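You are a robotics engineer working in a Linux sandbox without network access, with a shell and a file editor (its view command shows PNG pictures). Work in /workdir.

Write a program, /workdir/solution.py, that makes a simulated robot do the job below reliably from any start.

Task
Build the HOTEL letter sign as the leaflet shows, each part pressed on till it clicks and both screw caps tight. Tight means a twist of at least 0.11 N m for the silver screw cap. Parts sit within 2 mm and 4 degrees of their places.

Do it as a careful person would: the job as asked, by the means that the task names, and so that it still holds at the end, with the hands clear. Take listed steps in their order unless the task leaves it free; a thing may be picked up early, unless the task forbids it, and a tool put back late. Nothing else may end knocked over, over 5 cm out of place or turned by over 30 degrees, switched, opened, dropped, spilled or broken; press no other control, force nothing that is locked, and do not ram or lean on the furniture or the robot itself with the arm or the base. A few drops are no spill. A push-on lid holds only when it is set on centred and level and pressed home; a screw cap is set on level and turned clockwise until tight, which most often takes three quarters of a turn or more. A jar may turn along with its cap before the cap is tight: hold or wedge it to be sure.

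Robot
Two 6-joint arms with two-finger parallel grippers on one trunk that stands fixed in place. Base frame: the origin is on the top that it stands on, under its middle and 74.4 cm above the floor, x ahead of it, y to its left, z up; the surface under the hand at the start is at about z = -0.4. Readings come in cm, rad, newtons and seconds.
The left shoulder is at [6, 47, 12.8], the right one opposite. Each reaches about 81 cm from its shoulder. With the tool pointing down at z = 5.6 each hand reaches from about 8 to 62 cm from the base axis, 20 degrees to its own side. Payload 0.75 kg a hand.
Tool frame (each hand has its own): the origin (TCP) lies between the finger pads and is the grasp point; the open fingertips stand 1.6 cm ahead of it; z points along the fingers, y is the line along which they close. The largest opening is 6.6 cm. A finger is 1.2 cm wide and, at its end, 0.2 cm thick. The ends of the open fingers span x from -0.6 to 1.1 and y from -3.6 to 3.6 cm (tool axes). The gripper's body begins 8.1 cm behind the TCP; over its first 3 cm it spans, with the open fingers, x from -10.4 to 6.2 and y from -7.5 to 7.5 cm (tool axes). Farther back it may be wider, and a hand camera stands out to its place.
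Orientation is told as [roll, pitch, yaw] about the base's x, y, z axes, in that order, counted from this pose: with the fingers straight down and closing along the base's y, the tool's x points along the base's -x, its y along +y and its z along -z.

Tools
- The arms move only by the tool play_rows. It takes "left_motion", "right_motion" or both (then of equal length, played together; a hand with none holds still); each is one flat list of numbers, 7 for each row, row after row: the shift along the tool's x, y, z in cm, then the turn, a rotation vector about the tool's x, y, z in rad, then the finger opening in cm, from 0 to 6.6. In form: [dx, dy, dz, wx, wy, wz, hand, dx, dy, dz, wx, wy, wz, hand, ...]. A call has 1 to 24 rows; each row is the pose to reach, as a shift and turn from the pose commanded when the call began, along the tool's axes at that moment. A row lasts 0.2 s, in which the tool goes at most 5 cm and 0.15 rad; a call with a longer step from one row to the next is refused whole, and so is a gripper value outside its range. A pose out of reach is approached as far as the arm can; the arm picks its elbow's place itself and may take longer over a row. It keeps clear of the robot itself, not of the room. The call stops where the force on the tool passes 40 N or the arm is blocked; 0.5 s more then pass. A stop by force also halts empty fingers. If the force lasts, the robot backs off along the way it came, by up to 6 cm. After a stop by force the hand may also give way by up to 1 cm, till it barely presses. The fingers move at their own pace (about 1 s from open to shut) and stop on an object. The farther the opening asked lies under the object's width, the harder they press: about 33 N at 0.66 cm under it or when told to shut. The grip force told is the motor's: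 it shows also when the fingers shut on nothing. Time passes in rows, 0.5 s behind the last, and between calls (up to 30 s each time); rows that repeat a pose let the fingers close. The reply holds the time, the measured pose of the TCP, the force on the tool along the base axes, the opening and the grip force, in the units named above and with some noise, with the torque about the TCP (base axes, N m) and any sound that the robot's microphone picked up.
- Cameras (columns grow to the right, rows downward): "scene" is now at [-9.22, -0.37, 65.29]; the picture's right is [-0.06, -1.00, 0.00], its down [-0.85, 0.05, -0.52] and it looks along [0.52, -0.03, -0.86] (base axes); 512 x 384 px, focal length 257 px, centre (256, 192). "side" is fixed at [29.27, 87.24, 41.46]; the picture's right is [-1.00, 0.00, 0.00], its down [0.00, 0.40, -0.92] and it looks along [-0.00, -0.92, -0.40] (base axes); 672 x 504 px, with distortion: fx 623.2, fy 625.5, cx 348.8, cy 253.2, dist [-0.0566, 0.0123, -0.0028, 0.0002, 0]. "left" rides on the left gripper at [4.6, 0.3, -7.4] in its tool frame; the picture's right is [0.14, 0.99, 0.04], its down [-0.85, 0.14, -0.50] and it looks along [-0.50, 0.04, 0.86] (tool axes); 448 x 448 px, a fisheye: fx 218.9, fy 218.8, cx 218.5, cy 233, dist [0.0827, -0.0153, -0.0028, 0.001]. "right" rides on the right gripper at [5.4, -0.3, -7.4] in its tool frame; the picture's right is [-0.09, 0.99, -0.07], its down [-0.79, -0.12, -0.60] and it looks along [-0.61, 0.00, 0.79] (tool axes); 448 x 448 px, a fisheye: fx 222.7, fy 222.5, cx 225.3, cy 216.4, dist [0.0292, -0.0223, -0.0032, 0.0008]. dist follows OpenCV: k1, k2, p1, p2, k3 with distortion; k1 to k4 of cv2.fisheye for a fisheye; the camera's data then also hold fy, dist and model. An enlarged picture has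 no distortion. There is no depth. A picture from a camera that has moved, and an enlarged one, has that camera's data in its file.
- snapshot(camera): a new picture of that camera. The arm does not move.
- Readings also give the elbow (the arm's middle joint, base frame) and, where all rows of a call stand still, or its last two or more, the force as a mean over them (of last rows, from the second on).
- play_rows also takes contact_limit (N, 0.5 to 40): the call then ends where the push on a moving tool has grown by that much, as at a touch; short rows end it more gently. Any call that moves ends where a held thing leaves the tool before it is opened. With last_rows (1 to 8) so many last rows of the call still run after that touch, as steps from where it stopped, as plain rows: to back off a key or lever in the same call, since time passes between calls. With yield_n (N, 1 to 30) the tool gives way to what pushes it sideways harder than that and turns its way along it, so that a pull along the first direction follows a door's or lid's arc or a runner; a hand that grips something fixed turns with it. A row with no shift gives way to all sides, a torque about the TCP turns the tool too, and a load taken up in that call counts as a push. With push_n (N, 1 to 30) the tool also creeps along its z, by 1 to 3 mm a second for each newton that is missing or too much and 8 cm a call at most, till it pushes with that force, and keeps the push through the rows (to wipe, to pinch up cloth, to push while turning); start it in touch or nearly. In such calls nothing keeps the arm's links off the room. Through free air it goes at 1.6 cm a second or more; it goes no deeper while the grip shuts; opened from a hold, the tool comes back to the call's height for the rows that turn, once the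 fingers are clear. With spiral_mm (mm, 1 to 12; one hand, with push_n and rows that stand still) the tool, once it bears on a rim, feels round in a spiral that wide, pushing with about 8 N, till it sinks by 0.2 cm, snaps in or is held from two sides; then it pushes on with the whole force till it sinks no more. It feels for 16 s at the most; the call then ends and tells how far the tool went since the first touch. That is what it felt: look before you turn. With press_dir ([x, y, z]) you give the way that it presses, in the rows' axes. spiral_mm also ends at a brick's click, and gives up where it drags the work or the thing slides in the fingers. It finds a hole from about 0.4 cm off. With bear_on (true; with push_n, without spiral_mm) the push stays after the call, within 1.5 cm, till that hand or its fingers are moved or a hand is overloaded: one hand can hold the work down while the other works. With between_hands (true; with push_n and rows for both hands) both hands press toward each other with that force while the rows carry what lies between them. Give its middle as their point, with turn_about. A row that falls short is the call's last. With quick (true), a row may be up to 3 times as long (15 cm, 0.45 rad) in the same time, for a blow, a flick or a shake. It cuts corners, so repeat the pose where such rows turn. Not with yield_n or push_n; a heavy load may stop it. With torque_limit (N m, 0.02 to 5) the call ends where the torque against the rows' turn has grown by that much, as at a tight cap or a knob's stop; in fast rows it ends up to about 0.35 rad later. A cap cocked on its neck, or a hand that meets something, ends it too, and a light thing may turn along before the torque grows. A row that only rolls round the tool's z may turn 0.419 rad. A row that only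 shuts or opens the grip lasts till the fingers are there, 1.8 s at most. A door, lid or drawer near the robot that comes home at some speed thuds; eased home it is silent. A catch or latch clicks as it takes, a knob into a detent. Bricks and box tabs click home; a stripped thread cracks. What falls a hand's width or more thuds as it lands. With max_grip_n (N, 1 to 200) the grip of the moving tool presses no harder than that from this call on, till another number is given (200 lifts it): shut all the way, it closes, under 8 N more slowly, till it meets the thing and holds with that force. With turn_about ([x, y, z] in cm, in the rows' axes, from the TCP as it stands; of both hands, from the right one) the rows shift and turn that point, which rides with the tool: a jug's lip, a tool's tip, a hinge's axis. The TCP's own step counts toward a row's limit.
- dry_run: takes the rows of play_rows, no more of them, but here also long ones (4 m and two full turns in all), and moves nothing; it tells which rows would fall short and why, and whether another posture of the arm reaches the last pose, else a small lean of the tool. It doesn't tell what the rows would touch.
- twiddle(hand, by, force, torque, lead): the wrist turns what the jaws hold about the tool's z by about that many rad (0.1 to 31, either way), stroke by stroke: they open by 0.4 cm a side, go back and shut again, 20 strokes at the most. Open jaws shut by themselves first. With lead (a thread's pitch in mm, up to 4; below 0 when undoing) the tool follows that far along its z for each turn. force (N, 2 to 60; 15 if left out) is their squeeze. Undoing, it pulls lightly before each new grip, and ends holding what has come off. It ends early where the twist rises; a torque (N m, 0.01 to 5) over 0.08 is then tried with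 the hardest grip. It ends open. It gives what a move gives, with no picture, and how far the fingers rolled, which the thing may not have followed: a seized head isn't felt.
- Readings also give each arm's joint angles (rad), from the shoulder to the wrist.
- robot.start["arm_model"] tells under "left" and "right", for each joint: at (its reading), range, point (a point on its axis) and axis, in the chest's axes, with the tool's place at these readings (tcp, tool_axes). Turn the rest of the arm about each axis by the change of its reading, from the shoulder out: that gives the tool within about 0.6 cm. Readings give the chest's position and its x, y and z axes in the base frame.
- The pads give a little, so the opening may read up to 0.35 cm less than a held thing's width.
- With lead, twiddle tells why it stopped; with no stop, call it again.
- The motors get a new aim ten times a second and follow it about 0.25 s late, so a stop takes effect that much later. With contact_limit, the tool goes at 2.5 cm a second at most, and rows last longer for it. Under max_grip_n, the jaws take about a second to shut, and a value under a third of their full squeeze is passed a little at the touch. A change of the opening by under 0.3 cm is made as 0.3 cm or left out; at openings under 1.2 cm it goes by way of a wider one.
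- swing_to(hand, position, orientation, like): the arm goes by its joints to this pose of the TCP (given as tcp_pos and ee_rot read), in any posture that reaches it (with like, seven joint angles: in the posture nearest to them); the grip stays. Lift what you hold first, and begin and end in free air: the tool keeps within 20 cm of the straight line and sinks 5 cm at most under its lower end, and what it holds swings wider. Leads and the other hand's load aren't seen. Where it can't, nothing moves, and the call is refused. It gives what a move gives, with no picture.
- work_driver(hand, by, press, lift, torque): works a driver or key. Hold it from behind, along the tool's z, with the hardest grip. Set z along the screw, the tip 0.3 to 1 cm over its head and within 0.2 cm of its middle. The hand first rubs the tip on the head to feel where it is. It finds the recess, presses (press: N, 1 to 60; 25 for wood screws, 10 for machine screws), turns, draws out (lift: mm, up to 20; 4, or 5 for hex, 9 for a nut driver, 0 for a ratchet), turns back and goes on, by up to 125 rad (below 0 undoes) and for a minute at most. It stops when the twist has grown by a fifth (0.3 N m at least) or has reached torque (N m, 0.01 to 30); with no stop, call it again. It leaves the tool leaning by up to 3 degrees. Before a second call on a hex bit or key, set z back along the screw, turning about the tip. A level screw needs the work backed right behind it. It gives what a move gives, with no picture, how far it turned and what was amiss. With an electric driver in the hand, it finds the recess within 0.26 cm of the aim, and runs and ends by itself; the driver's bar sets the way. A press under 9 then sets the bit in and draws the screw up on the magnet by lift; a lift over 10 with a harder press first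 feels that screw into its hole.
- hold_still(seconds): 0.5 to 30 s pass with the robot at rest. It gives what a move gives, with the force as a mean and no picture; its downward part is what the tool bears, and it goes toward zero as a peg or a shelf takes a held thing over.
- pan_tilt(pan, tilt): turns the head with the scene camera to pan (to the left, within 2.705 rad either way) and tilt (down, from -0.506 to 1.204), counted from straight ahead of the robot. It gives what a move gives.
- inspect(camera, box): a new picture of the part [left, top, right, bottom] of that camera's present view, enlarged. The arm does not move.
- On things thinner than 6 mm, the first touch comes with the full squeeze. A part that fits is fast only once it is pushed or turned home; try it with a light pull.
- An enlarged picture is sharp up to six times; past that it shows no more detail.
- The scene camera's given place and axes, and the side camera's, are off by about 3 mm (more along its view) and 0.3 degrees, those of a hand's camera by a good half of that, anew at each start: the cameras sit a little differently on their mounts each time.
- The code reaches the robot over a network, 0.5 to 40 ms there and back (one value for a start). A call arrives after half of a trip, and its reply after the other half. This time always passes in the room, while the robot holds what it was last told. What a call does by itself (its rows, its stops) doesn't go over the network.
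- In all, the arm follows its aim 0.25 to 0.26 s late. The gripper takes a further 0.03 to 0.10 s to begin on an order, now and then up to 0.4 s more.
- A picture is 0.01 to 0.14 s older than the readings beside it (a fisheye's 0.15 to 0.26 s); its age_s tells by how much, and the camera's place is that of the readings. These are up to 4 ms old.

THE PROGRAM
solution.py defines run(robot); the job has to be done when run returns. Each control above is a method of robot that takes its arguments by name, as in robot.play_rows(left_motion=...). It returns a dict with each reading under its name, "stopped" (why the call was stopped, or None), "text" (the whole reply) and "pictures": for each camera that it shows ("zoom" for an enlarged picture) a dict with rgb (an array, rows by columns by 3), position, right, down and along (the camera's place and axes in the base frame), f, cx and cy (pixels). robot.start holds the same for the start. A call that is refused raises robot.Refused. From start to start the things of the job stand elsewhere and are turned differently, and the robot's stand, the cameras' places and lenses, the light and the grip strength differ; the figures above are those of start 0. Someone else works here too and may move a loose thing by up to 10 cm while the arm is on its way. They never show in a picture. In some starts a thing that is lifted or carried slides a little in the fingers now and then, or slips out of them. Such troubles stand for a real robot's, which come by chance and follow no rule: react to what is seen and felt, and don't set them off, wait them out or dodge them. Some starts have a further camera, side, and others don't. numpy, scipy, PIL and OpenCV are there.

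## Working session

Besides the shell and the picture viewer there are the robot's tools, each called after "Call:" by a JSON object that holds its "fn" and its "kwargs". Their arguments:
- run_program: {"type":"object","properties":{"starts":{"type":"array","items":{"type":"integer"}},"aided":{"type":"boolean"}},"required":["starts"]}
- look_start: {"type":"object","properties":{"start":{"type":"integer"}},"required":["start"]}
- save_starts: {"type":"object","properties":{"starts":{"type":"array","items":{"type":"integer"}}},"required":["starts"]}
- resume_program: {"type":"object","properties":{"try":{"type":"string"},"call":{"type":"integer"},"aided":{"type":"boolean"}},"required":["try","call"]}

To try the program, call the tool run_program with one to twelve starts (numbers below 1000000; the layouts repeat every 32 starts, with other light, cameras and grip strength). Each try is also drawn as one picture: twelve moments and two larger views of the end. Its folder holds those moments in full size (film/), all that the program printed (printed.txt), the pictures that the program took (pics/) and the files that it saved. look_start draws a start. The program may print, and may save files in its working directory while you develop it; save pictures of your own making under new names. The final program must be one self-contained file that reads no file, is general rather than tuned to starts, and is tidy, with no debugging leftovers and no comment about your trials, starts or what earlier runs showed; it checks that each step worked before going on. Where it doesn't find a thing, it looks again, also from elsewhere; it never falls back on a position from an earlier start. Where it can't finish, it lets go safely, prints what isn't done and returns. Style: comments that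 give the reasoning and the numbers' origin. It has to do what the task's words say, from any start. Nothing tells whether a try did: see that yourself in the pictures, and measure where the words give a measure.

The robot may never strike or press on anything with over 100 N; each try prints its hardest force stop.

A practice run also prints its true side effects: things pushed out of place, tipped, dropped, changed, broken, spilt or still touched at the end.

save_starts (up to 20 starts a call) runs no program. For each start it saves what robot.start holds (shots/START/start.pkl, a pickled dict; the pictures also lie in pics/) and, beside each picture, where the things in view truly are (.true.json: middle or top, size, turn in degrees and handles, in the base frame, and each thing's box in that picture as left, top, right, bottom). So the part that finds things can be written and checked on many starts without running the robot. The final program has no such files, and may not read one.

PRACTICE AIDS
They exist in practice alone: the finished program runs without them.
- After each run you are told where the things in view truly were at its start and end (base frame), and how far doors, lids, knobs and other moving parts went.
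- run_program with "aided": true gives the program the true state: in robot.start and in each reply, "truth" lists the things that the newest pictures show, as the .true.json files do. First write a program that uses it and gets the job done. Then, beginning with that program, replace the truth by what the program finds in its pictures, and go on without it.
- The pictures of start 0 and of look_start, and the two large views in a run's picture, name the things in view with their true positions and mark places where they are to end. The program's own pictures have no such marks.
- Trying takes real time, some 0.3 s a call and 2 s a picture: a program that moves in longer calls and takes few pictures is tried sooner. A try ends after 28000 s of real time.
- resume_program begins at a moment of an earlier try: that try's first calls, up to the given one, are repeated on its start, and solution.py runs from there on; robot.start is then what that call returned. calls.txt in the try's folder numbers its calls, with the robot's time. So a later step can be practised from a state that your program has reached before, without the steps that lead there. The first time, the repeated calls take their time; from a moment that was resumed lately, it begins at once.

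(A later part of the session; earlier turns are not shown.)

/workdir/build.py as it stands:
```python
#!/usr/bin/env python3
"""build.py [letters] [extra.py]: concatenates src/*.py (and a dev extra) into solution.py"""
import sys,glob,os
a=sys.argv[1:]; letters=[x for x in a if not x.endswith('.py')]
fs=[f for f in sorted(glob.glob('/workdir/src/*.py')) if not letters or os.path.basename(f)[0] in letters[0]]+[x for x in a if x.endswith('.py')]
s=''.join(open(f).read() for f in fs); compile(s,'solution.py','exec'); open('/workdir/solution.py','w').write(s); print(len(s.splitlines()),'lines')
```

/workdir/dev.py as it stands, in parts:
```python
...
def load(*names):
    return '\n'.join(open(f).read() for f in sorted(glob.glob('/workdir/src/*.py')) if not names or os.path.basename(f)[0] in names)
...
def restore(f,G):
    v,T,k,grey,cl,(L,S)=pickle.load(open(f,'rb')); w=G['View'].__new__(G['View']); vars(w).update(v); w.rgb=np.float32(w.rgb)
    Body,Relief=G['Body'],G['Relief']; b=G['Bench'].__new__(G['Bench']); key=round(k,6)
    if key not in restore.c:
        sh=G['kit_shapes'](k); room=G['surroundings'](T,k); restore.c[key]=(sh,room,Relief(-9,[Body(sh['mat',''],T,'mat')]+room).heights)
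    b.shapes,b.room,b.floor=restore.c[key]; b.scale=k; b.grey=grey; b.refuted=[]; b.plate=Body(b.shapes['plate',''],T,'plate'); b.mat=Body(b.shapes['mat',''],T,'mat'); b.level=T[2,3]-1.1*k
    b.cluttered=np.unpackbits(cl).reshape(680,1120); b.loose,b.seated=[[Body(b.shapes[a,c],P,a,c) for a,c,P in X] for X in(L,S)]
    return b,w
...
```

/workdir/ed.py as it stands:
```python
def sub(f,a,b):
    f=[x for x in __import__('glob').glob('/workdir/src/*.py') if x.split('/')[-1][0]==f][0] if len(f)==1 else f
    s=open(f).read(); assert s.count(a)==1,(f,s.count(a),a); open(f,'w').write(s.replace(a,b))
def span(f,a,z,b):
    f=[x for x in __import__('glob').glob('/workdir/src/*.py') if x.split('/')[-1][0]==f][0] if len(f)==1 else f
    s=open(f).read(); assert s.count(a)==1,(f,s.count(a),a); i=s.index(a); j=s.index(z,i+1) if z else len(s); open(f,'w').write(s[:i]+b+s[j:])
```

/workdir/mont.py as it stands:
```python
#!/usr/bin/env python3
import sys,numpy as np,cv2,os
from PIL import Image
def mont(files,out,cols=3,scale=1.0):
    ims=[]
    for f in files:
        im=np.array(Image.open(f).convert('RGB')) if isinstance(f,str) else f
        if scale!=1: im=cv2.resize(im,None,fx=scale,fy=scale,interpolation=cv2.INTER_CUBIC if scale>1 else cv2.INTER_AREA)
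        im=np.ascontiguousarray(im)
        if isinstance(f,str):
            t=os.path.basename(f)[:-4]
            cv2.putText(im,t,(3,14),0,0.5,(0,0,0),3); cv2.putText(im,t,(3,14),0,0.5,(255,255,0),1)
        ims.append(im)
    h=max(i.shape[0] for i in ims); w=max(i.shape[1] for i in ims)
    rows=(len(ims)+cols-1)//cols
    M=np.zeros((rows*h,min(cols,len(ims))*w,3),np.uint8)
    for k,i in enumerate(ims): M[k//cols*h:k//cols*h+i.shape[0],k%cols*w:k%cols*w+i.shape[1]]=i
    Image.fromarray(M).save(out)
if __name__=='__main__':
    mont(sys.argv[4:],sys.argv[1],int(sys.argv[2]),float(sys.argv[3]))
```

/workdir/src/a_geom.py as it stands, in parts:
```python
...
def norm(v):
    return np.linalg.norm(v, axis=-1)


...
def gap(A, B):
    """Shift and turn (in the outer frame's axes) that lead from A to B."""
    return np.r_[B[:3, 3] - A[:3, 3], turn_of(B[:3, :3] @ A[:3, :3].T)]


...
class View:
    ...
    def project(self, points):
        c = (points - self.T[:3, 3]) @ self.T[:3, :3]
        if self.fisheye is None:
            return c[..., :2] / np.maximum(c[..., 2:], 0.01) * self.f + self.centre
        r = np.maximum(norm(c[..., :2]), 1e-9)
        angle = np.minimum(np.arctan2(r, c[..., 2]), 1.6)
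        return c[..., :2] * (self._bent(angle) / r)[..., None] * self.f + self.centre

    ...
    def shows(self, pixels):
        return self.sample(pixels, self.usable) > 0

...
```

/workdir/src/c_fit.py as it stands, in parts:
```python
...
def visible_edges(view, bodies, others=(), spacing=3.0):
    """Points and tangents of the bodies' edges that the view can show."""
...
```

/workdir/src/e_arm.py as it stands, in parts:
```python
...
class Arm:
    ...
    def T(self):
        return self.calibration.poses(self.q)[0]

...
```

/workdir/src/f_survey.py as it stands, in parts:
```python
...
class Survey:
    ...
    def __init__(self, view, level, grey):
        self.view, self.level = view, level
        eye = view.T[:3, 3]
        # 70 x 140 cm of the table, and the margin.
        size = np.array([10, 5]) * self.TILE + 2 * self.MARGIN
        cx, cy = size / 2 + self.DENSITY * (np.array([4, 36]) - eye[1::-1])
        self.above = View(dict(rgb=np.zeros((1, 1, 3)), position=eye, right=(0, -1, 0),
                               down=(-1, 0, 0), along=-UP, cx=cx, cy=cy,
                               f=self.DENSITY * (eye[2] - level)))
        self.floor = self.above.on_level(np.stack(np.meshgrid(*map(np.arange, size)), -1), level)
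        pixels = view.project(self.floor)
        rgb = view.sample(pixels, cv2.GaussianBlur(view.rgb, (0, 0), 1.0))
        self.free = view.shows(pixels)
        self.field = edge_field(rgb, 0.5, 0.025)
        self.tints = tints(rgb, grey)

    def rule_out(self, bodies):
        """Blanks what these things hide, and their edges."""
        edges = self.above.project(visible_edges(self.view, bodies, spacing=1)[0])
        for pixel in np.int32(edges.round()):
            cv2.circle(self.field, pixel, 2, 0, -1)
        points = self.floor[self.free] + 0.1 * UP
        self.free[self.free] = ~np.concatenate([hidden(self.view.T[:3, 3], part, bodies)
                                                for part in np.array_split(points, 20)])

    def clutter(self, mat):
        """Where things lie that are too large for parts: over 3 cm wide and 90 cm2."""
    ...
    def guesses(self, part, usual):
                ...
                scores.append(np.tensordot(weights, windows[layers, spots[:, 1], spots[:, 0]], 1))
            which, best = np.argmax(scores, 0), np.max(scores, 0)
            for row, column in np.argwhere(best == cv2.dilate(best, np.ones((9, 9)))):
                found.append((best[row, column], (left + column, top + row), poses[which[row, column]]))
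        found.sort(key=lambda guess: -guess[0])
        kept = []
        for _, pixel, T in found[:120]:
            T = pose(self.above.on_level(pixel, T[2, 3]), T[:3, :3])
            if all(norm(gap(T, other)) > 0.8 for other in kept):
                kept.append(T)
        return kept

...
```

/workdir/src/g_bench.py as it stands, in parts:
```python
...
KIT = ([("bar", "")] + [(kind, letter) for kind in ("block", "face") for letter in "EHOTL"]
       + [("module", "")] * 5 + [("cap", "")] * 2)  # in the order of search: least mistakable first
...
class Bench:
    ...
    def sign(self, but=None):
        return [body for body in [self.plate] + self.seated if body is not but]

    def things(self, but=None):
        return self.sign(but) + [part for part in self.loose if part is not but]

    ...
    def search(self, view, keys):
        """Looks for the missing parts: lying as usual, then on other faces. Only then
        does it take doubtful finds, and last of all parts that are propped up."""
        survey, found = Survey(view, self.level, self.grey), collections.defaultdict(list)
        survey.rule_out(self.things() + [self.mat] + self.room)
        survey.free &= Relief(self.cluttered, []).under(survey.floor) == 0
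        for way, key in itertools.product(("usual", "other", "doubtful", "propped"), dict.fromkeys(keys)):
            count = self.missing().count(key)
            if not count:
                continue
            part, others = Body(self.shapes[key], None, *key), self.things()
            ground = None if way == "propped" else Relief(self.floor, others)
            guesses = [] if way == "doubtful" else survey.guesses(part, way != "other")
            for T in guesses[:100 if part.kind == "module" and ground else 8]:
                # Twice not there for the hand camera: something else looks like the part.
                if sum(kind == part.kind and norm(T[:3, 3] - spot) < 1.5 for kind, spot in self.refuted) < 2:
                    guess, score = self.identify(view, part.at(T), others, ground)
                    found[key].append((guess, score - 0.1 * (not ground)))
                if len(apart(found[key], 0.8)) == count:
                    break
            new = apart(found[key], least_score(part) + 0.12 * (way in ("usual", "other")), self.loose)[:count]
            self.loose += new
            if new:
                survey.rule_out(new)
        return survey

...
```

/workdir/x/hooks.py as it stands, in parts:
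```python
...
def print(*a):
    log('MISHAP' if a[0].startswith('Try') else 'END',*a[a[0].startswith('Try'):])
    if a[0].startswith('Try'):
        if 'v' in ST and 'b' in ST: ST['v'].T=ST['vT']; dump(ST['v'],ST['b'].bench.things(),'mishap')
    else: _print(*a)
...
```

```bash
cd /workdir && cat > t18.py <<'EOF'
from dev import *
import time,sys
exec(load(*'abcdefg'))
np.set_printoptions(precision=2,suppress=True,linewidth=200)
fs=[f for f in sorted(glob.glob('runs/021_start3[36]/*.pkl')) if not f.endswith('s.pkl')]
for f in fs[int(sys.argv[1])::int(sys.argv[2])]:
    b,view=restore(f,globals()); eye=view.T[:3,3]
    tip=eye+view.T[:3,2]*14
    p=min(b.loose,key=lambda p:norm(p.T[:3,3]-tip)); b.loose.remove(p); n=len(b.loose)
    t=time.time(); b.search(view,KIT); 
    print(f[-15:],p.kind,p.letter,'h %.1f'%eye[2],[(q.kind,np.round(norm((q.T-p.T)[:3,3]),2)) for q in b.loose[n:]],'%.0fs'%(time.time()-t),flush=True)
EOF
export OMP_NUM_THREADS=1; (timeout 500 python3 t18.py 0 4 > /tmp/a.txt 2>&1 & timeout 500 python3 t18.py 2 4 > /tmp/b.txt 2>&1; wait); cat /tmp/a.txt /tmp/b.txt
```

```text
start33/008.pkl module  h 15.8 [('module', np.float64(0.08))] 1s
start33/020.pkl module  h 15.5 [] 11s
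start33/036.pkl module  h 13.6 [('module', np.float64(0.05))] 1s
start33/050.pkl module  h 14.3 [('module', np.float64(0.28))] 1s
start33/070.pkl block E h 15.3 [('block', np.float64(0.15))] 1s
start33/088.pkl block L h 15.5 [('block', np.float64(0.07))] 1s
start33/109.pkl face L h 14.6 [('face', np.float64(0.06))] 1s
start33/128.pkl bar  h 14.8 [('bar', np.float64(0.12))] 1s
start33/151.pkl cap  h 14.3 [('cap', np.float64(0.16))] 1s
start36/016.pkl module  h 16.7 [('module', np.float64(10.99))] 7s
start36/036.pkl module  h 16.3 [('module', np.float64(0.09))] 1s
start36/055.pkl block O h 16.7 [('block', np.float64(0.02))] 1s
start36/076.pkl block L h 15.9 [('block', np.float64(0.13))] 1s
start36/094.pkl face O h 15.8 [('face', np.float64(0.03))] 0s
start36/114.pkl face H h 15.8 [('face', np.float64(0.07))] 1s
start36/139.pkl cap  h 15.1 [('cap', np.float64(0.16))] 1s
start33/012.pkl module  h 16.4 [('module', np.float64(53.26))] 4s
start33/028.pkl module  h 16.3 [('module', np.float64(0.07))] 1s
start33/042.pkl module  h 15.3 [('module', np.float64(53.66))] 4s
start33/061.pkl block H h 15.5 [('block', np.float64(0.08))] 1s
start33/079.pkl block T h 14.8 [('block', np.float64(0.16))] 1s
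start33/099.pkl face T h 15.1 [('face', np.float64(0.02))] 0s
start33/117.pkl face H h 13.8 [('face', np.float64(0.12))] 1s
start33/140.pkl bar  h 13.8 [('bar', np.float64(0.11))] 2s
start33/163.pkl cap  h 14.5 [('cap', np.float64(0.2))] 1s
start36/026.pkl module  h 13.5 [('module', np.float64(0.04))] 1s
start36/045.pkl module  h 13.2 [('module', np.float64(0.05))] 1s
start36/067.pkl block T h 16.1 [('block', np.float64(0.05))] 1s
start36/085.pkl block E h 14.8 [('block', np.float64(0.05))] 1s
start36/104.pkl face E h 15.4 [('face', np.float64(0.04))] 1s
start36/122.pkl bar  h 14.9 [('bar', np.float64(0.28))] 1s
```

```bash
cd /workdir && grep -h MISHAP runs/0*/log.txt | sed -E 's/^ *[0-9]+ //' | sort | uniq -c | sort -rn | head -20; grep -h HEARD runs/0*/log.txt | awk '{print $3,$4}' | sort | uniq -c
cat > p1.py <<'EOF'
from ed import *
sub('f','''    def rule_out(self, bodies):
        """Blanks what these things hide, and their edges."""
        edges = self.above.project(visible_edges(self.view, bodies, spacing=1)[0])
''','''    def rule_out(self, bodies, supports=()):
        """Blanks what the bodies hide, their edges, and those of what a part may lie on."""
        edges = self.above.project(visible_edges(self.view, [*bodies, *supports], spacing=1)[0])
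''')
sub('g','survey.rule_out(self.things() + [self.mat] + self.room)','survey.rule_out(self.loose + self.room, self.sign() + [self.mat])')
sub('f','''        self.free = view.shows(pixels)
''','''        self.free = view.shows(pixels) & self.resolves(self.floor)
''')
sub('f','''    def rule_out(self''','''    def resolves(self, points):
        """Under 8 px/cm, a module can't be told from clutter."""
        return self.view.f[0] / norm(points - self.view.T[:3, 3]) > 8

    def rule_out(self''')
sub('f','if all(norm(gap(T, other)) > 0.8 for other in kept):','if self.resolves(T[:3, 3]) and all(norm(gap(T, other)) > 0.8 for other in kept):')
EOF
python3 p1.py; export OMP_NUM_THREADS=1; sed -i 's/np.round(norm((q.T-p.T)\[:3,3\]),2)/round(float(norm((q.T-p.T)[:3,3])),2)/' t18.py;  (timeout 500 python3 t18.py 0 4 > /tmp/a.txt 2>&1 & timeout 500 python3 t18.py 2 4 > /tmp/b.txt 2>&1; wait); cat /tmp/a.txt /tmp/b.txt | grep module; cat t13.py
```

```text
     11 MISHAP the part isn't where it was
     11 MISHAP the part isn't in its seat
      9 MISHAP the fingers didn't get the part
      8 MISHAP the part doesn't go in
      4 MISHAP the part has to come out again
      4 MISHAP the part has just been moved
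      2 MISHAP no click
      1 MISHAP stopped in row 4 (right hand): the force on the tool passed its limit at 56 N (the readings are from after the stop); the commanded pose is now the measured one
      1 MISHAP stopped in row 4 (left hand): the force on the tool passed its limit at 44 N (the readings are from after the stop); the commanded pose is now the measured one
      1 MISHAP stopped in row 4 (left hand): the force on the tool passed its limit at 40 N (the readings are from after the stop); the commanded pose is now the measured one
      1 MISHAP stopped in row 10 (left hand): the held thing left the tool; the commanded pose is now the measured one
      3 None stopped
      2 None the
      2 pop None
    126 snap None
      1 snap stopped
start33/008.pkl module  h 15.8 [('module', 0.08)] 1s
start33/020.pkl module  h 15.5 [('module', 0.02)] 1s
start33/036.pkl module  h 13.6 [('module', 0.05)] 1s
start33/050.pkl module  h 14.3 [('module', 0.28)] 1s
start36/016.pkl module  h 16.7 [('module', 0.09)] 1s
start36/036.pkl module  h 16.3 [('module', 0.09)] 1s
start33/012.pkl module  h 16.4 [('module', 0.03)] 1s
start33/028.pkl module  h 16.3 [('module', 0.07)] 0s
start33/042.pkl module  h 15.3 [('module', 0.18)] 1s
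start36/026.pkl module  h 13.5 [('module', 0.04)] 1s
start36/045.pkl module  h 13.2 [('module', 0.05)] 0s
from dev import *
import time,sys
exec(load(*'abcfg'))
P=pickle.load(open('plates.pkl','rb'))
crops=[]; _ap=apart; CL=[]; WW={}
def apart(found,least,known=()):
    r=_ap(found,least,known)
    if least!=.8 and found:
        global line
        line+=' '+(found[0][0].letter or found[0][0].kind[:2])+' '.join('%d%s'%(sc*100,'' if p in r else '-') for p,sc in found if p in r and sc<.83 or p not in r and sc>.6)
    return r
for s,tiles in surveys():
    if sys.argv[1:] and str(s) not in sys.argv: continue
    v=joined(tiles); v.T,T,k=P[s]; t0=time.time(); line=''
    b=Bench(v,T,k); b.search(v,KIT); WW[s]=(T,k,v.T,b.cluttered,[(p.kind,p.letter,p.T) for p in b.loose]); pickle.dump(WW,open("worlds.pkl","wb")); TR=truth(s); bad=[]
    for p in b.loose:
        tr=[t for t in TR if p.kind in t['name'] and (not p.letter or f' {p.letter.lower()} ' in t['name'])]
        if tr:
            t=min(tr,key=lambda t:norm((p.T[:3,3]-t['centre'])[:2])); d=norm((p.T[:3,3]-t['centre'])[:2]); tl=np.degrees(tilt_of(p.T))
            if d>1.5 or abs(tl-t['tilt'])>3: bad.append((p.kind,p.letter,round(d,1),round(tl),t['tilt']))
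        if p.kind=='cap' or p.kind=='module' and tilt_of(p.T)>.1:
            u=v.project(p.T[:3,3]).astype(int); w=View(dict(tiles[0],rgb=cv2.getRectSubPix(v.rgb,(61,61),u.astype(float)))); w.T=v.T; w.centre=v.centre-u+30; im=draw(w,visible_edges(w,[p],b.things(p),6)[0],2)
            if p.kind=='module': draw(w,apply(p.T,np.linspace((0,0,.8),(0,0,2),12)),2,im,(0,0,255))
            crops.append(im)
    print(s,round(time.time()-t0),line,bad,b.missing(),flush=True)
    save('s%d'%s,draw(v,visible_edges(v,b.things())[0],1)); CL.append((v.sample(v.project(Relief.points(0)[::-4,::-4]))*(1+b.cluttered[::-4,::-4,None]*[0,-.8,0])).astype("u1"))
mont(crops,'v/a.png',10)
mont(CL,'v/b.png',4)
```

```bash
cd /workdir && export OMP_NUM_THREADS=1; timeout 570 python3 t13.py 2>&1 | tail -12; ./build.py x/hooks.py
```

```text
0 11  ca82 78 [] []
1 9  ca81 72 [] []
11 9  ca73 72 [] []
17 10  ca73 [] []
2 10  ca70 [] []
3 10  ca72 75 [] []
30 11  ca79 [] []
7 11  ca ca87- ca87- 51 [] []
24 10  ca70 71 [] []
5 13  ca82 82 [] []
8 14  ba74 60- 74- 61- ca79 79 [] []
2219 lines
```

Call:
{"fn": "run_program", "kwargs": {"starts": [56,40,34,37,38,39,41,42]}}

```text
start 56: the program ran to its end; ended at 1609 s after 900 calls; force stops 1, the hardest at 41 N; side effects: none; picture: runs/022_start56/film.png
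truly, at the start (base frame, cm): grey light module middle [51.0, 22.0, 0.6], turned -68.0 degrees; grey light module middle [51.1, 18.6, 0.6], turned 116.0 degrees; grey light module middle [49.0, 11.2, 0.6], turned -151.0 degrees; grey light module middle [51.7, 4.8, 0.6], turned 167.0 degrees; grey light module middle [51.1, -3.4, 0.6], turned 177.0 degrees; white letter h block middle [42.4, 20.2, 1.2], turned 95.0 degrees; white letter o block middle [36.6, 31.2, 1.2], turned -116.0 degrees; white letter t block middle [42.9, -5.0, 1.2], turned -77.0 degrees; white letter e block middle [44.3, 4.0, 1.2], turned -111.0 degrees; white letter l block middle [42.3, 12.3, 1.2], turned 103.0 degrees; yellow letter h face middle [46.8, -38.6, 0.4], turned 145.0 degrees; yellow letter o face middle [42.4, -13.1, 0.4], turned -105.0 degrees; yellow letter t face middle [44.9, -19.7, 0.4], turned 94.0 degrees; yellow letter e face middle [35.5, -43.4, 0.0], turned 89.0 degrees; yellow letter l face middle [32.6, -33.2, 0.4], turned -73.0 degrees; red light bar middle [51.8, -19.7, 0.5], turned 98.0 degrees
truly, at the end (base frame, cm): grey light module middle [29.6, 12.0, 1.2], turned 93.0 degrees; grey light module middle [31.2, -17.2, 1.2], turned 93.0 degrees; grey light module middle [30.0, 4.7, 1.2], turned -87.0 degrees; grey light module middle [30.5, -4.3, 1.2], turned -87.0 degrees; grey light module middle [30.8, -9.9, 1.2], turned 93.0 degrees; white letter h block middle [29.7, 10.3, 2.3], turned 93.0 degrees; white letter o block middle [30.1, 3.0, 2.3], turned -87.0 degrees; white letter t block middle [30.5, -4.3, 2.3], turned -87.0 degrees; white letter e block middle [30.9, -11.6, 2.3], turned -87.0 degrees; white letter l block middle [31.3, -18.9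, 2.3], turned -87.0 degrees; yellow letter h face middle [29.7, 10.3, 3.6], turned -87.0 degrees; yellow letter o face middle [30.1, 3.0, 3.6], turned -87.0 degrees; yellow letter t face middle [30.5, -4.3, 3.6], turned -87.0 degrees; yellow letter e face middle [30.9, -11.6, 3.6], turned -87.0 degrees; yellow letter l face middle [31.3, -18.9, 3.6], turned -87.0 degrees; red light bar middle [24.7, -4.7, 1.4], turned 93.0 degrees
The sign is built.

start 40: the program ran to its end; ended at 1231 s after 726 calls; force stops 0; side effects: none; picture: runs/022_start40/film.png
truly, at the start (base frame, cm): grey light module middle [58.2, 50.6, 1.6], turned 43.0 degrees; grey light module middle [56.0, 38.7, 1.6], turned 99.0 degrees; grey light module middle [54.3, 32.8, 1.6], turned -95.0 degrees; grey light module middle [55.4, 20.1, 1.6], turned -6.0 degrees; grey light module middle [50.2, 17.9, 1.6], turned -146.0 degrees; white letter h block middle [44.1, 26.5, 2.2], turned -97.0 degrees; white letter o block middle [42.5, 17.9, 2.2], turned -139.0 degrees; white letter t block middle [41.6, 52.9, 2.2], turned 137.0 degrees; white letter e block middle [44.3, 43.1, 2.2], turned -104.0 degrees; white letter l block middle [46.1, 35.2, 2.2], turned 89.0 degrees; yellow letter h face middle [43.8, 8.8, 1.4], turned 81.0 degrees; yellow letter o face middle [40.9, 0.5, 1.4], turned 61.0 degrees; yellow letter t face middle [34.5, -17.6, 1.4], turned -23.0 degrees; yellow letter e face middle [20.5, -14.2, 1.4], turned 134.0 degrees; yellow letter l face middle [40.1, -7.1, 1.4], turned -97.0 degrees; red light bar middle [51.4, 1.4, 1.7], turned 83.0 degrees
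truly, at the end (base frame, cm): grey light module middle [32.9, 35.3, 2.3], turned 85.0 degrees; grey light module middle [32.2, 27.8, 2.3], turned -95.0 degrees; grey light module middle [30.8, 12.8, 2.3], turned -95.0 degrees; grey light module middle [30.2, 5.2, 2.3], turned 85.0 degrees; grey light module middle [31.4, 18.5, 2.3], turned -95.0 degrees; white letter h block middle [32.7, 33.5, 3.3], turned -94.0 degrees; white letter o block middle [32.0, 26.0, 3.3], turned -94.0 degrees; white letter t block middle [31.4, 18.5, 3.3], turned -94.0 degrees; white letter e block middle [30.7, 11.0, 3.3], turned -94.0 degrees; white letter l block middle [30.0, 3.5, 3.3], turned -94.0 degrees; yellow letter h face middle [32.7, 33.5, 4.7], turned 86.0 degrees; yellow letter o face middle [32.0, 26.0, 4.7], turned -93.0 degrees; yellow letter t face middle [31.4, 18.5, 4.7], turned -94.0 degrees; yellow letter e face middle [30.7, 11.0, 4.7], turned -94.0 degrees; yellow letter l face middle [30.0, 3.5, 4.7], turned -94.0 degrees; red light bar middle [25.4, 19.0, 2.4], turned -95.0 degrees
The sign is built.

start 34: the program ran to its end; ended at 1529 s after 855 calls; force stops 0; side effects: none; picture: runs/022_start34/film.png
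truly, at the start (base frame, cm): grey light module middle [49.6, 26.7, 0.9], turned 20.0 degrees; grey light module middle [50.2, 19.0, 1.1], turned -8.0 degrees; grey light module middle [53.0, 9.7, 0.9], turned -176.0 degrees; grey light module middle [52.8, -0.3, 0.9], turned 93.0 degrees; grey light module middle [51.7, -6.0, 0.9], turned -82.0 degrees; white letter h block middle [42.3, 2.9, 1.6], turned 93.0 degrees; white letter o block middle [42.7, -5.0, 1.6], turned 160.0 degrees; white letter t block middle [39.2, 30.2, 1.6], turned 132.0 degrees; white letter e block middle [42.3, 18.3, 1.6], turned -14.0 degrees; white letter l block middle [41.1, 9.9, 1.6], turned 97.0 degrees; yellow letter h face middle [46.2, -42.9, 0.5], turned 80.0 degrees; yellow letter o face middle [25.5, -39.5, 0.9], turned -105.0 degrees; yellow letter t face middle [41.9, -20.2, 0.9], turned 92.0 degrees; yellow letter e face middle [42.5, -28.7, 0.9], turned 81.0 degrees; yellow letter l face middle [44.5, -11.6, 0.9], turned 98.0 degrees; red light bar middle [51.9, -18.2, 1.2], turned -80.0 degrees
truly, at the end (base frame, cm): grey light module middle [30.6, 3.3, 1.7], turned -87.0 degrees; grey light module middle [30.2, 10.5, 1.7], turned 93.0 degrees; grey light module middle [31.0, -5.6, 1.7], turned 93.0 degrees; grey light module middle [31.2, -11.1, 1.8], turned -87.0 degrees; grey light module middle [31.5, -18.3, 1.7], turned 93.0 degrees; white letter h block middle [30.3, 8.8, 2.8], turned -87.0 degrees; white letter o block middle [30.6, 1.6, 2.8], turned 93.0 degrees; white letter t block middle [31.0, -5.6, 2.8], turned -87.0 degrees; white letter e block middle [31.3, -12.8, 2.8], turned -87.0 degrees; white letter l block middle [31.6, -20.0, 2.8],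 turned -87.0 degrees; yellow letter h face middle [30.3, 8.8, 4.0], turned -87.0 degrees; yellow letter o face middle [30.6, 1.6, 4.0], turned -87.0 degrees; yellow letter t face middle [31.0, -5.6, 4.0], turned -87.0 degrees; yellow letter e face middle [31.3, -12.8, 4.0], turned -87.0 degrees; yellow letter l face middle [31.6, -20.0, 4.0], turned -87.0 degrees; red light bar middle [25.2, -5.9, 1.8], turned -87.0 degrees
The sign is built.

start 37: the program ran to its end; ended at 1483 s after 821 calls; force stops 0; side effects: none; picture: runs/022_start37/film.png
truly, at the start (base frame, cm): grey light module middle [41.1, 40.1, 1.0], turned -3.0 degrees; grey light module middle [50.9, 22.9, 1.1], turned 132.0 degrees; grey light module middle [45.4, 18.4, 1.0], turned -173.0 degrees; grey light module middle [48.8, 13.2, 1.1], turned 64.0 degrees; grey light module middle [51.1, -0.1, 1.0], turned -85.0 degrees; white letter h block middle [40.7, 10.7, 1.7], turned 112.0 degrees; white letter o block middle [42.3, 3.8, 1.7], turned -69.0 degrees; white letter t block middle [35.1, 39.7, 1.7], turned 93.0 degrees; white letter e block middle [38.0, 28.5, 1.7], turned 109.0 degrees; white letter l block middle [40.3, 19.1, 1.7], turned -57.0 degrees; yellow letter h face middle [46.2, -36.0, 0.9], turned -2.0 degrees; yellow letter o face middle [43.3, -4.1, 0.9], turned 120.0 degrees; yellow letter t face middle [29.1, -33.3, 0.9], turned 141.0 degrees; yellow letter e face middle [43.2, -14.7, 0.9], turned 114.0 degrees; yellow letter l face middle [44.0, -22.5, 0.9], turned 51.0 degrees; red light bar middle [50.3, -12.5, 1.2], turned 94.0 degrees
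truly, at the end (base frame, cm): grey light module middle [29.1, -12.0, 1.8], turned 93.0 degrees; grey light module middle [27.7, 18.9, 1.8], turned -87.0 degrees; grey light module middle [28.5, 1.6, 1.8], turned 93.0 degrees; grey light module middle [28.0, 11.2, 1.9], turned 93.0 degrees; grey light module middle [28.8, -4.3, 1.8], turned -87.0 degrees; white letter h block middle [27.7, 17.1, 2.9], turned -86.0 degrees; white letter o block middle [28.1, 9.4, 2.9], turned 94.0 degrees; white letter t block middle [28.5, 1.6, 2.9], turned -87.0 degrees; white letter e block middle [28.9, -6.1, 2.9], turned -87.0 degrees; white letter l block middle [29.2, -13.8, 2.9], turned -88.0 degrees; yellow letter h face middle [27.7, 17.1, 4.3], turned 94.0 degrees; yellow letter o face middle [28.1, 9.4, 4.3], turned -86.0 degrees; yellow letter t face middle [28.5, 1.6, 4.3], turned -87.0 degrees; yellow letter e face middle [28.9, -6.1, 4.3], turned -87.0 degrees; yellow letter l face middle [29.2, -13.8, 4.3], turned -88.0 degrees; red light bar middle [22.3, 1.3, 1.9], turned -87.0 degrees
The sign is built.

start 38: the program ran to its end; ended at 274 s after 189 calls; force stops 0; side effects: none; picture: runs/022_start38/film.png
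truly, at the start (base frame, cm): grey light module middle [48.8, 32.0, 0.9], turned -147.0 degrees; grey light module middle [49.8, 21.6, 1.0], turned 167.0 degrees; grey light module middle [50.1, 10.6, 1.0], turned -61.0 degrees; grey light module middle [47.4, 7.7, 0.9], turned -147.0 degrees; grey light module middle [53.0, -6.0, 0.9], turned 121.0 degrees; white letter h block middle [41.5, 5.1, 1.6], turned -162.0 degrees; white letter o block middle [41.3, 21.9, 1.6], turned -124.0 degrees; white letter t block middle [41.5, 13.5, 1.6], turned -91.0 degrees; white letter e block middle [45.1, -2.3, 1.6], turned -72.0 degrees; white letter l block middle [30.5, 34.2, 1.6], turned 14.0 degrees; yellow letter h face middle [47.2, -34.2, 0.8], turned -179.0 degrees; yellow letter o face middle [42.9, -12.3, 0.8], turned 88.0 degrees; yellow letter t face middle [45.8, -24.0, 0.8], turned 22.0 degrees; yellow letter e face middle [28.4, -39.5, 0.8], turned -174.0 degrees; yellow letter l face middle [36.9, -40.1, 0.8], turned -89.0 degrees; red light bar middle [50.3, -19.7, 1.1], turned 89.0 degrees
truly, at the end (base frame, cm): grey light module middle [48.8, 32.0, 0.9], turned -147.0 degrees; grey light module middle [29.0, 5.0, 1.7], turned -84.0 degrees; grey light module middle [28.2, 12.7, 1.7], turned 95.0 degrees; grey light module middle [11.6, -16.4, 0.0], turned 47.0 degrees; grey light module middle [53.0, -6.0, 0.9], turned 121.0 degrees; white letter h block middle [41.5, 5.0, 1.6], turned -162.0 degrees; white letter o block middle [41.3, 21.8, 1.6], turned -124.0 degrees; white letter t block middle [41.5, 13.5, 1.6], turned -90.0 degrees; white letter e block middle [45.1, -2.3, 1.6], turned -72.0 degrees; white letter l block middle [30.5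, 34.2, 1.6], turned 14.0 degrees; yellow letter h face middle [47.2, -34.2, 0.8], turned -179.0 degrees; yellow letter o face middle [42.9, -12.3, 0.8], turned 88.0 degrees; yellow letter t face middle [45.8, -24.0, 0.8], turned 22.0 degrees; yellow letter e face middle [28.4, -39.6, 0.8], turned -174.0 degrees; yellow letter l face middle [36.9, -40.1, 0.8], turned -89.0 degrees; red light bar middle [50.3, -19.7, 1.1], turned 89.0 degrees
Not done: module 3, module 4, module 5, block 1, block 2, block 3, block 4, block 5, face 1, face 2, face 3, face 4, face 5, bar 1, cap 1, cap 2

start 39: the program ran to its end; ended at 1387 s after 782 calls; force stops 0; side effects: none; picture: runs/022_start39/film.png
truly, at the start (base frame, cm): grey light module middle [53.5, 33.4, 1.2], turned 80.0 degrees; grey light module middle [48.6, 21.5, 1.4], turned -122.0 degrees; grey light module middle [49.9, 15.6, 1.4], turned 18.0 degrees; grey light module middle [49.5, 6.8, 1.4], turned 0.0 degrees; grey light module middle [47.6, 1.4, 1.4], turned 168.0 degrees; white letter h block middle [42.2, 7.9, 2.0], turned 68.0 degrees; white letter o block middle [41.0, 15.8, 2.0], turned 81.0 degrees; white letter t block middle [55.9, 26.5, 1.7], turned 119.0 degrees; white letter e block middle [40.2, -1.9, 2.0], turned 91.0 degrees; white letter l block middle [40.5, 24.7, 2.0], turned -102.0 degrees; yellow letter h face middle [41.5, -26.7, 1.2], turned 37.0 degrees; yellow letter o face middle [45.0, -18.1, 1.2], turned 146.0 degrees; yellow letter t face middle [43.9, -37.4, 1.2], turned -77.0 degrees; yellow letter e face middle [39.8, -9.4, 1.2], turned -89.0 degrees; yellow letter l face middle [25.4, -32.9, 1.2], turned -103.0 degrees; red light bar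 middle [50.8, -17.1, 1.6], turned 92.0 degrees
truly, at the end (base frame, cm): grey light module middle [28.9, 7.7, 2.1], turned -88.0 degrees; grey light module middle [29.2, -1.6, 2.1], turned 92.0 degrees; grey light module middle [29.4, -7.3, 2.1], turned 93.0 degrees; grey light module middle [28.6, 15.1, 2.1], turned 92.0 degrees; grey light module middle [29.6, -14.7, 2.1], turned 92.0 degrees; white letter h block middle [28.7, 13.3, 3.2], turned 93.0 degrees; white letter o block middle [28.9, 5.9, 3.2], turned 92.0 degrees; white letter t block middle [29.2, -1.6, 3.2], turned -87.0 degrees; white letter e block middle [29.4, -9.0, 3.2], turned -87.0 degrees; white letter l block middle [29.7, -16.5, 3.2], turned -88.0 degrees; yellow letter h face middle [28.7, 13.3, 4.5], turned -87.0 degrees; yellow letter o face middle [28.9, 5.9, 4.5], turned -87.0 degrees; yellow letter t face middle [29.2, -1.6, 4.5], turned -87.0 degrees; yellow letter e face middle [29.4, -9.0, 4.5], turned -87.0 degrees; yellow letter l face middle [29.7, -16.5, 4.5], turned -88.0 degrees; red light bar middle [23.2, -1.8, 2.2], turned 92.0 degrees
The sign is built.

start 41: the program ran to its end; ended at 1685 s after 1007 calls; force stops 0; side effects: none; picture: runs/022_start41/film.png
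truly, at the start (base frame, cm): grey light module middle [50.8, 19.1, 1.1], turned -6.0 degrees; grey light module middle [44.9, 19.5, 1.1], turned -85.0 degrees; grey light module middle [52.1, 12.6, 1.1], turned -99.0 degrees; grey light module middle [50.4, 4.5, 1.1], turned 137.0 degrees; grey light module middle [53.3, -3.9, 1.1], turned 177.0 degrees; white letter h block middle [42.9, 6.2, 1.8], turned 6.0 degrees; white letter o block middle [42.4, -1.9, 1.8], turned -85.0 degrees; white letter t block middle [47.4, 36.1, 1.7], turned -46.0 degrees; white letter e block middle [56.5, 32.7, 1.8], turned 104.0 degrees; white letter l block middle [44.5, 15.5, 1.8], turned 82.0 degrees; yellow letter h face middle [39.8, -25.8, 1.0], turned -91.0 degrees; yellow letter o face middle [43.3, -10.2, 1.0], turned -159.0 degrees; yellow letter t face middle [23.2, -33.3, 1.0], turned -145.0 degrees; yellow letter e face middle [41.9, -18.6, 1.0], turned 89.0 degrees; yellow letter l face middle [32.6, -36.1, 1.0], turned 165.0 degrees; red light bar middle [50.4, -18.5, 1.3], turned 66.0 degrees
truly, at the end (base frame, cm): grey light module middle [30.1, -6.8, 1.9], turned -93.0 degrees; grey light module middle [30.4, -1.1, 1.9], turned -93.0 degrees; grey light module middle [29.6, -14.2, 1.9], turned 87.0 degrees; grey light module middle [30.9, 8.0, 1.9], turned 87.0 degrees; grey light module middle [31.3, 15.4, 2.0], turned -93.0 degrees; white letter h block middle [31.2, 13.7, 2.9], turned 87.0 degrees; white letter o block middle [30.8, 6.3, 2.9], turned 87.0 degrees; white letter t block middle [30.4, -1.1, 2.9], turned -93.0 degrees; white letter e block middle [30.0, -8.5, 2.9], turned -93.0 degrees; white letter l block middle [29.5, -15.9, 2.9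], turned -93.0 degrees; yellow letter h face middle [31.2, 13.7, 4.2], turned 87.0 degrees; yellow letter o face middle [30.8, 6.3, 4.2], turned -92.0 degrees; yellow letter t face middle [30.4, -1.1, 4.2], turned -93.0 degrees; yellow letter e face middle [30.0, -8.5, 4.2], turned -93.0 degrees; yellow letter l face middle [29.5, -15.9, 4.2], turned -93.0 degrees; red light bar middle [24.5, -0.8, 2.0], turned -93.0 degrees
The sign is built.

start 42: the program ran to its end; ended at 1431 s after 796 calls; force stops 0; side effects: none; picture: runs/022_start42/film.png
truly, at the start (base frame, cm): grey light module middle [47.1, 33.2, 0.4], turned -135.0 degrees; grey light module middle [48.0, 17.0, 1.3], turned 37.0 degrees; grey light module middle [50.0, 6.3, 1.2], turned 58.0 degrees; grey light module middle [48.4, -0.6, 1.3], turned 112.0 degrees; grey light module middle [47.4, -8.7, 1.2], turned 159.0 degrees; white letter h block middle [39.7, 2.5, 1.9], turned 83.0 degrees; white letter o block middle [37.6, -5.5, 1.9], turned -36.0 degrees; white letter t block middle [53.6, 22.1, 1.7], turned -107.0 degrees; white letter e block middle [39.1, 10.7, 1.9], turned 73.0 degrees; white letter l block middle [36.5, 23.9, 1.9], turned 105.0 degrees; yellow letter h face middle [44.3, -45.0, 0.8], turned -159.0 degrees; yellow letter o face middle [21.7, -38.8, 1.1], turned -115.0 degrees; yellow letter t face middle [39.0, -13.6, 1.1], turned 86.0 degrees; yellow letter e face middle [33.9, -35.8, 1.1], turned 132.0 degrees; yellow letter l face middle [38.3, -22.8, 1.1], turned 151.0 degrees; red light bar middle [46.1, -24.1, 1.4], turned 78.0 degrees
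truly, at the end (base frame, cm): grey light module middle [28.0, -5.9, 2.0], turned -91.0 degrees; grey light module middle [28.2, 10.3, 2.0], turned -91.0 degrees; grey light module middle [28.1, 3.1, 2.0], turned -91.0 degrees; grey light module middle [27.7, -18.7, 2.0], turned -91.0 degrees; grey light module middle [27.9, -11.5, 2.0], turned -91.0 degrees; white letter h block middle [28.2, 8.6, 3.0], turned -90.0 degrees; white letter o block middle [28.1, 1.3, 3.0], turned -91.0 degrees; white letter t block middle [28.0, -5.9, 3.0], turned -91.0 degrees; white letter e block middle [27.8, -13.2, 3.0], turned -91.0 degrees; white letter l block middle [27.7, -20.4, 3.0], turned -91.0 degrees; yellow letter h face middle [28.2, 8.6, 4.3], turned 90.0 degrees; yellow letter o face middle [28.1, 1.3, 4.3], turned 89.0 degrees; yellow letter t face middle [28.0, -5.9, 4.3], turned -91.0 degrees; yellow letter e face middle [27.8, -13.2, 4.3], turned -91.0 degrees; yellow letter l face middle [27.7, -20.4, 4.3], turned -91.0 degrees; red light bar middle [22.2, -5.8, 2.1], turned -91.0 degrees
The sign is built.
```

```bash
cd /workdir && for s in 56 40 34 37 39 41 42; do echo "== $s"; ./lg 022_start$s 'MISHAP|stopped|pop' | cut -c1-150; done; ./seg 022_start38 150 300 | head -70
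```

```text
== 56
1046 HEARD None stopped in row 4 (left hand): the force on the tool passed its limit at 41 N (the readings are from after the stop); the commanded pos
1046 MISHAP stopped in row 4 (left hand): the force on the tool passed its limit at 41 N (the readings are from after the stop); the commanded pose is
== 40
 146 MISHAP the part has just been moved
1191 HEARD None stopped in row 4 (left hand): the held thing left the tool; the commanded pose is now the measured one [.6 -1.2 .8]
1191 MISHAP stopped in row 4 (left hand): the held thing left the tool; the commanded pose is now the measured one
== 34
 277 MISHAP the part has just been moved
== 37
 575 MISHAP the part isn't where it was
== 39
== 41
 71 HEARD None stopped in row 14 (left hand): the held thing left the tool; the commanded pose is now the measured one [1.8 .7 1.9]
 71 MISHAP stopped in row 14 (left hand): the held thing left the tool; the commanded pose is now the measured one
 688 HEARD None stopped in row 5 (left hand): the held thing left the tool; the commanded pose is now the measured one [-.7 -1.8 .5]
 688 MISHAP stopped in row 5 (left hand): the held thing left the tool; the commanded pose is now the measured one
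 871 HEARD None stopped in row 10 (right hand): the held thing left the tool; the commanded pose is now the measured one [-.6 -1.9 -.6]
 871 MISHAP stopped in row 10 (right hand): the held thing left the tool; the commanded pose is now the measured one
 954 MISHAP the part isn't in its seat
 968 MISHAP the part isn't in its seat
 976 MISHAP the part has to come out again
1308 MISHAP the part isn't in its seat
== 42
 154 #18 look .96/408 [.11 -.01 .06] hold .90 [.04 -.02 -.01 -0 -0 0] w 1.06
 157 #19 look .91/328 [-.07 -.04 -.07] hold .88 [.03 .01 -.06 -0 0 -.01] w 1.06
 165 lower [0 .07 .53 -0 -0 -0] [-.03 -.04 .26 -0 .01 -0] [-2.6 3 12.1]
 170 push 0 [0 -.09 .27 -.02 .01 -.01] [27.89 12.69 1.47] [-3 1.6 11.4]
 173 #20 look .93/336 [.03 .06 .02] hold .90 [-.01 .01 .02 0 -.01 0] w 1.06
 181 lower [-.05 -.04 .54 -.01 0 0] [-.04 .01 .27 -.01 .01 0] [-.9 2.4 9.8]
 186 push 0 [-.01 -.01 .28 -.01 .01 -0] [27.97 12.71 1.5] [-1.7 3.7 14.5]
 190 #21 look .91/401 [.02 -0 .01] STANDS .96 [-.06 .03 -.07 .01 -.01 .01]
 195 lower [-1.7 2.7 10.2]
 196 HEARD snap None [1.6 -3.9 16.2]
 196 push 18 [27.98 12.83 2.41] [1.6 -3.9 16.2]
 197 push 0 [27.99 12.83 2.42] [.3 -1.4 1.4]
 198 MOVE module left [46.99 7.74 1.03] -> [11.09 -20.31 .66] stage lean 20 50 w 3.94 cost 5.4 wall 278
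 206 #22 look .89/1092 [.05 -.05 -.05] part .89 [.02 -.03 -0 -0 0 -.01] [1 -1 0 0]
 217 #23 look .93/911 [.01 .02 .02] took True .81 w 3.84 miss [-.03 -.06 -.11]
 223 MISHAP out of reach
 226 MISHAP out of reach
 228 MISHAP out of reach
 230 MISHAP out of reach
 231 MISHAP out of reach
 233 MISHAP out of reach
 235 MISHAP out of reach
 236 MISHAP out of reach
 238 MISHAP out of reach
 240 MISHAP out of reach
 241 MISHAP out of reach
 243 MISHAP out of reach
 245 MISHAP out of reach
 246 MISHAP out of reach
 248 MISHAP out of reach
 250 MISHAP out of reach
 251 MISHAP out of reach
 253 MISHAP out of reach
 255 MISHAP out of reach
 256 MISHAP out of reach
 258 MISHAP out of reach
 260 MISHAP out of reach
 261 MISHAP out of reach
 263 MISHAP out of reach
 265 MISHAP out of reach
 266 MISHAP out of reach
 268 MISHAP out of reach
 270 MISHAP out of reach
 271 MISHAP out of reach
 273 MISHAP out of reach
 273 END Not done: module 3 module 4 module 5 block 1 block 2 block 3 block 4 block 5 face 1 face 2 face 3 face 4 face 5 bar 1 cap 1 ca
```

```bash
cd /workdir && ls runs/022_start38 | grep -v -E 'jpg|pkl'; tail -36 runs/022_start38/calls.txt | cut -c1-330 | head -8; ./seg 022_start41 860 1000 | head -60
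```

```text
calls.txt
film
film.png
log.txt
pics
printed.txt
settle.txt
solution.py
154 244.5 s play_rows
155 245.2 s play_rows
156 246.2 s play_rows
157 246.9 s play_rows
158 247.8 s play_rows
159 248.5 s play_rows
160 249.5 s play_rows
161 250.2 s play_rows
 861 #93 look .91/653 [-.04 .02 .11] part .94 [-.02 .09 .02 0 0 -0] 
 868 #94 look .88/582 [.06 -.08 -.08] took True .91 w 4.65 miss [-0 -.01 -.01]
 871 HEARD None stopped in row 10 (right hand): the held thing left the tool; the commanded pose is now the measured one [-.6 -1.9 -.6]
 871 MISHAP stopped in row 10 (right hand): the held thing left the tool; the commanded pose is now the measured one
 878 #95 SURVEY missing [] scale .957 [28.85 -.83 1.5]
 878 MOVE block E right [20.43 -6.41 2.08] -> [29.76 -8.36 2.55] seat lean 19 0 w 4.78 cost .5 wall 963
 887 #96 look .92/939 [-.06 .15 -.05] part .96 [-.05 0 .04 0 -.01 0] 
 895 #97 look .88/833 [.04 .04 -.08] took True .98 w 4.65 miss [-.06 .08 -.12]
 898 #98 look .94/585 [.05 .03 -.02] hold .88 [-.13 -.02 .05 0 -0 0] w 4.65
 902 #99 look .95/446 [.02 .02 -.03] hold .87 [0 0 -.01 -0 -0 -0] w 4.65
 911 lower [.14 -.09 .94 -0 -0 -0] [-.01 -.02 .2 -0 -.01 -0] [-1.1 -1.2 .4]
 915 #100 look .95/685 [.01 .03 .01] STANDS .99 [.02 0 .09 -0 -0 0]
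 920 lower [-2.1 -1.4 10.5]
 921 HEARD snap None [1.9 1.4 18.7]
 921 push 18 [29.79 -7.96 3.65] [1.9 1.4 18.7]
 922 push 0 [29.79 -7.94 3.63] [.6 2.7 1.8]
 923 #101 look .94/585 [-0 -.02 -.02] STANDS .98 [-.01 0 -.03 -0 -0 -0]
 923 MOVE face T right [22.81 -33.31 .94] -> [30.17 -.89 4.08] seat lean 0 0 w 1.82 cost .2 wall 1005
 927 #102 look .97/331 [-.2 -.01 .09] part .94 [-.04 .03 -.01 0 0 0] 
 934 #103 look .97/195 [-.02 -.08 -.06] took True .96 w 1.69 miss [-.02 -.09 -.04]
 937 #104 look .96/1031 [.01 -0 -.04] hold 1.00 [-.01 .03 -.15 .01 .04 -.01] w 1.69
 940 #105 look .93/778 [.01 .05 -.03] hold .98 [-0 0 -.01 -0 .01 0] w 1.69
 945 lower [-.02 -.04 .59 -0 0 -0] [-.02 -.02 .31 -0 -0 -0] [-1.8 -3.6 5.8]
 950 push 0 [-.07 -0 .24 -0 0 -.01] [30.24 -.85 3.97] [.7 2.9 9.1]
 954 #106 look .95/1086 [.04 .08 -.03] STANDS .57 [-0 .06 -.01 -0 0 0]
 954 MISHAP the part isn't in its seat
 962 #107 SURVEY missing [] scale .957 [28.85 -.88 1.49]
 968 #108 look .93/1327 [-.02 .02 -.07] STANDS .55 [.06 -.02 -.22 -.01 .01 .01]
 968 MISHAP the part isn't in its seat
 976 #109 SURVEY missing [] scale .957 [28.84 -.9 1.49]
 976 MISHAP the part has to come out again
 976 #110 SURVEY missing [] scale .957 [28.84 -.89 1.49]
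 976 MOVE face T right [30.37 -1.35 4.2] -> [30.17 -.95 4.08] seat lean 4 0 w 1.82 cost .2 wall 1077
 985 #111 look .95/1283 [-.1 -.02 -.04] part .93 [-.18 .02 .12 .01 -.02 0] 
 997 #112 look .95/1014 [.09 .03 -.03] took True .95 w 1.69 miss [.12 0 .19]
 998 #113 look .98/1012 [-0 .03 -0] hold .99 [-.05 -.01 -.03 -0 .06 -.02] w 1.69
```

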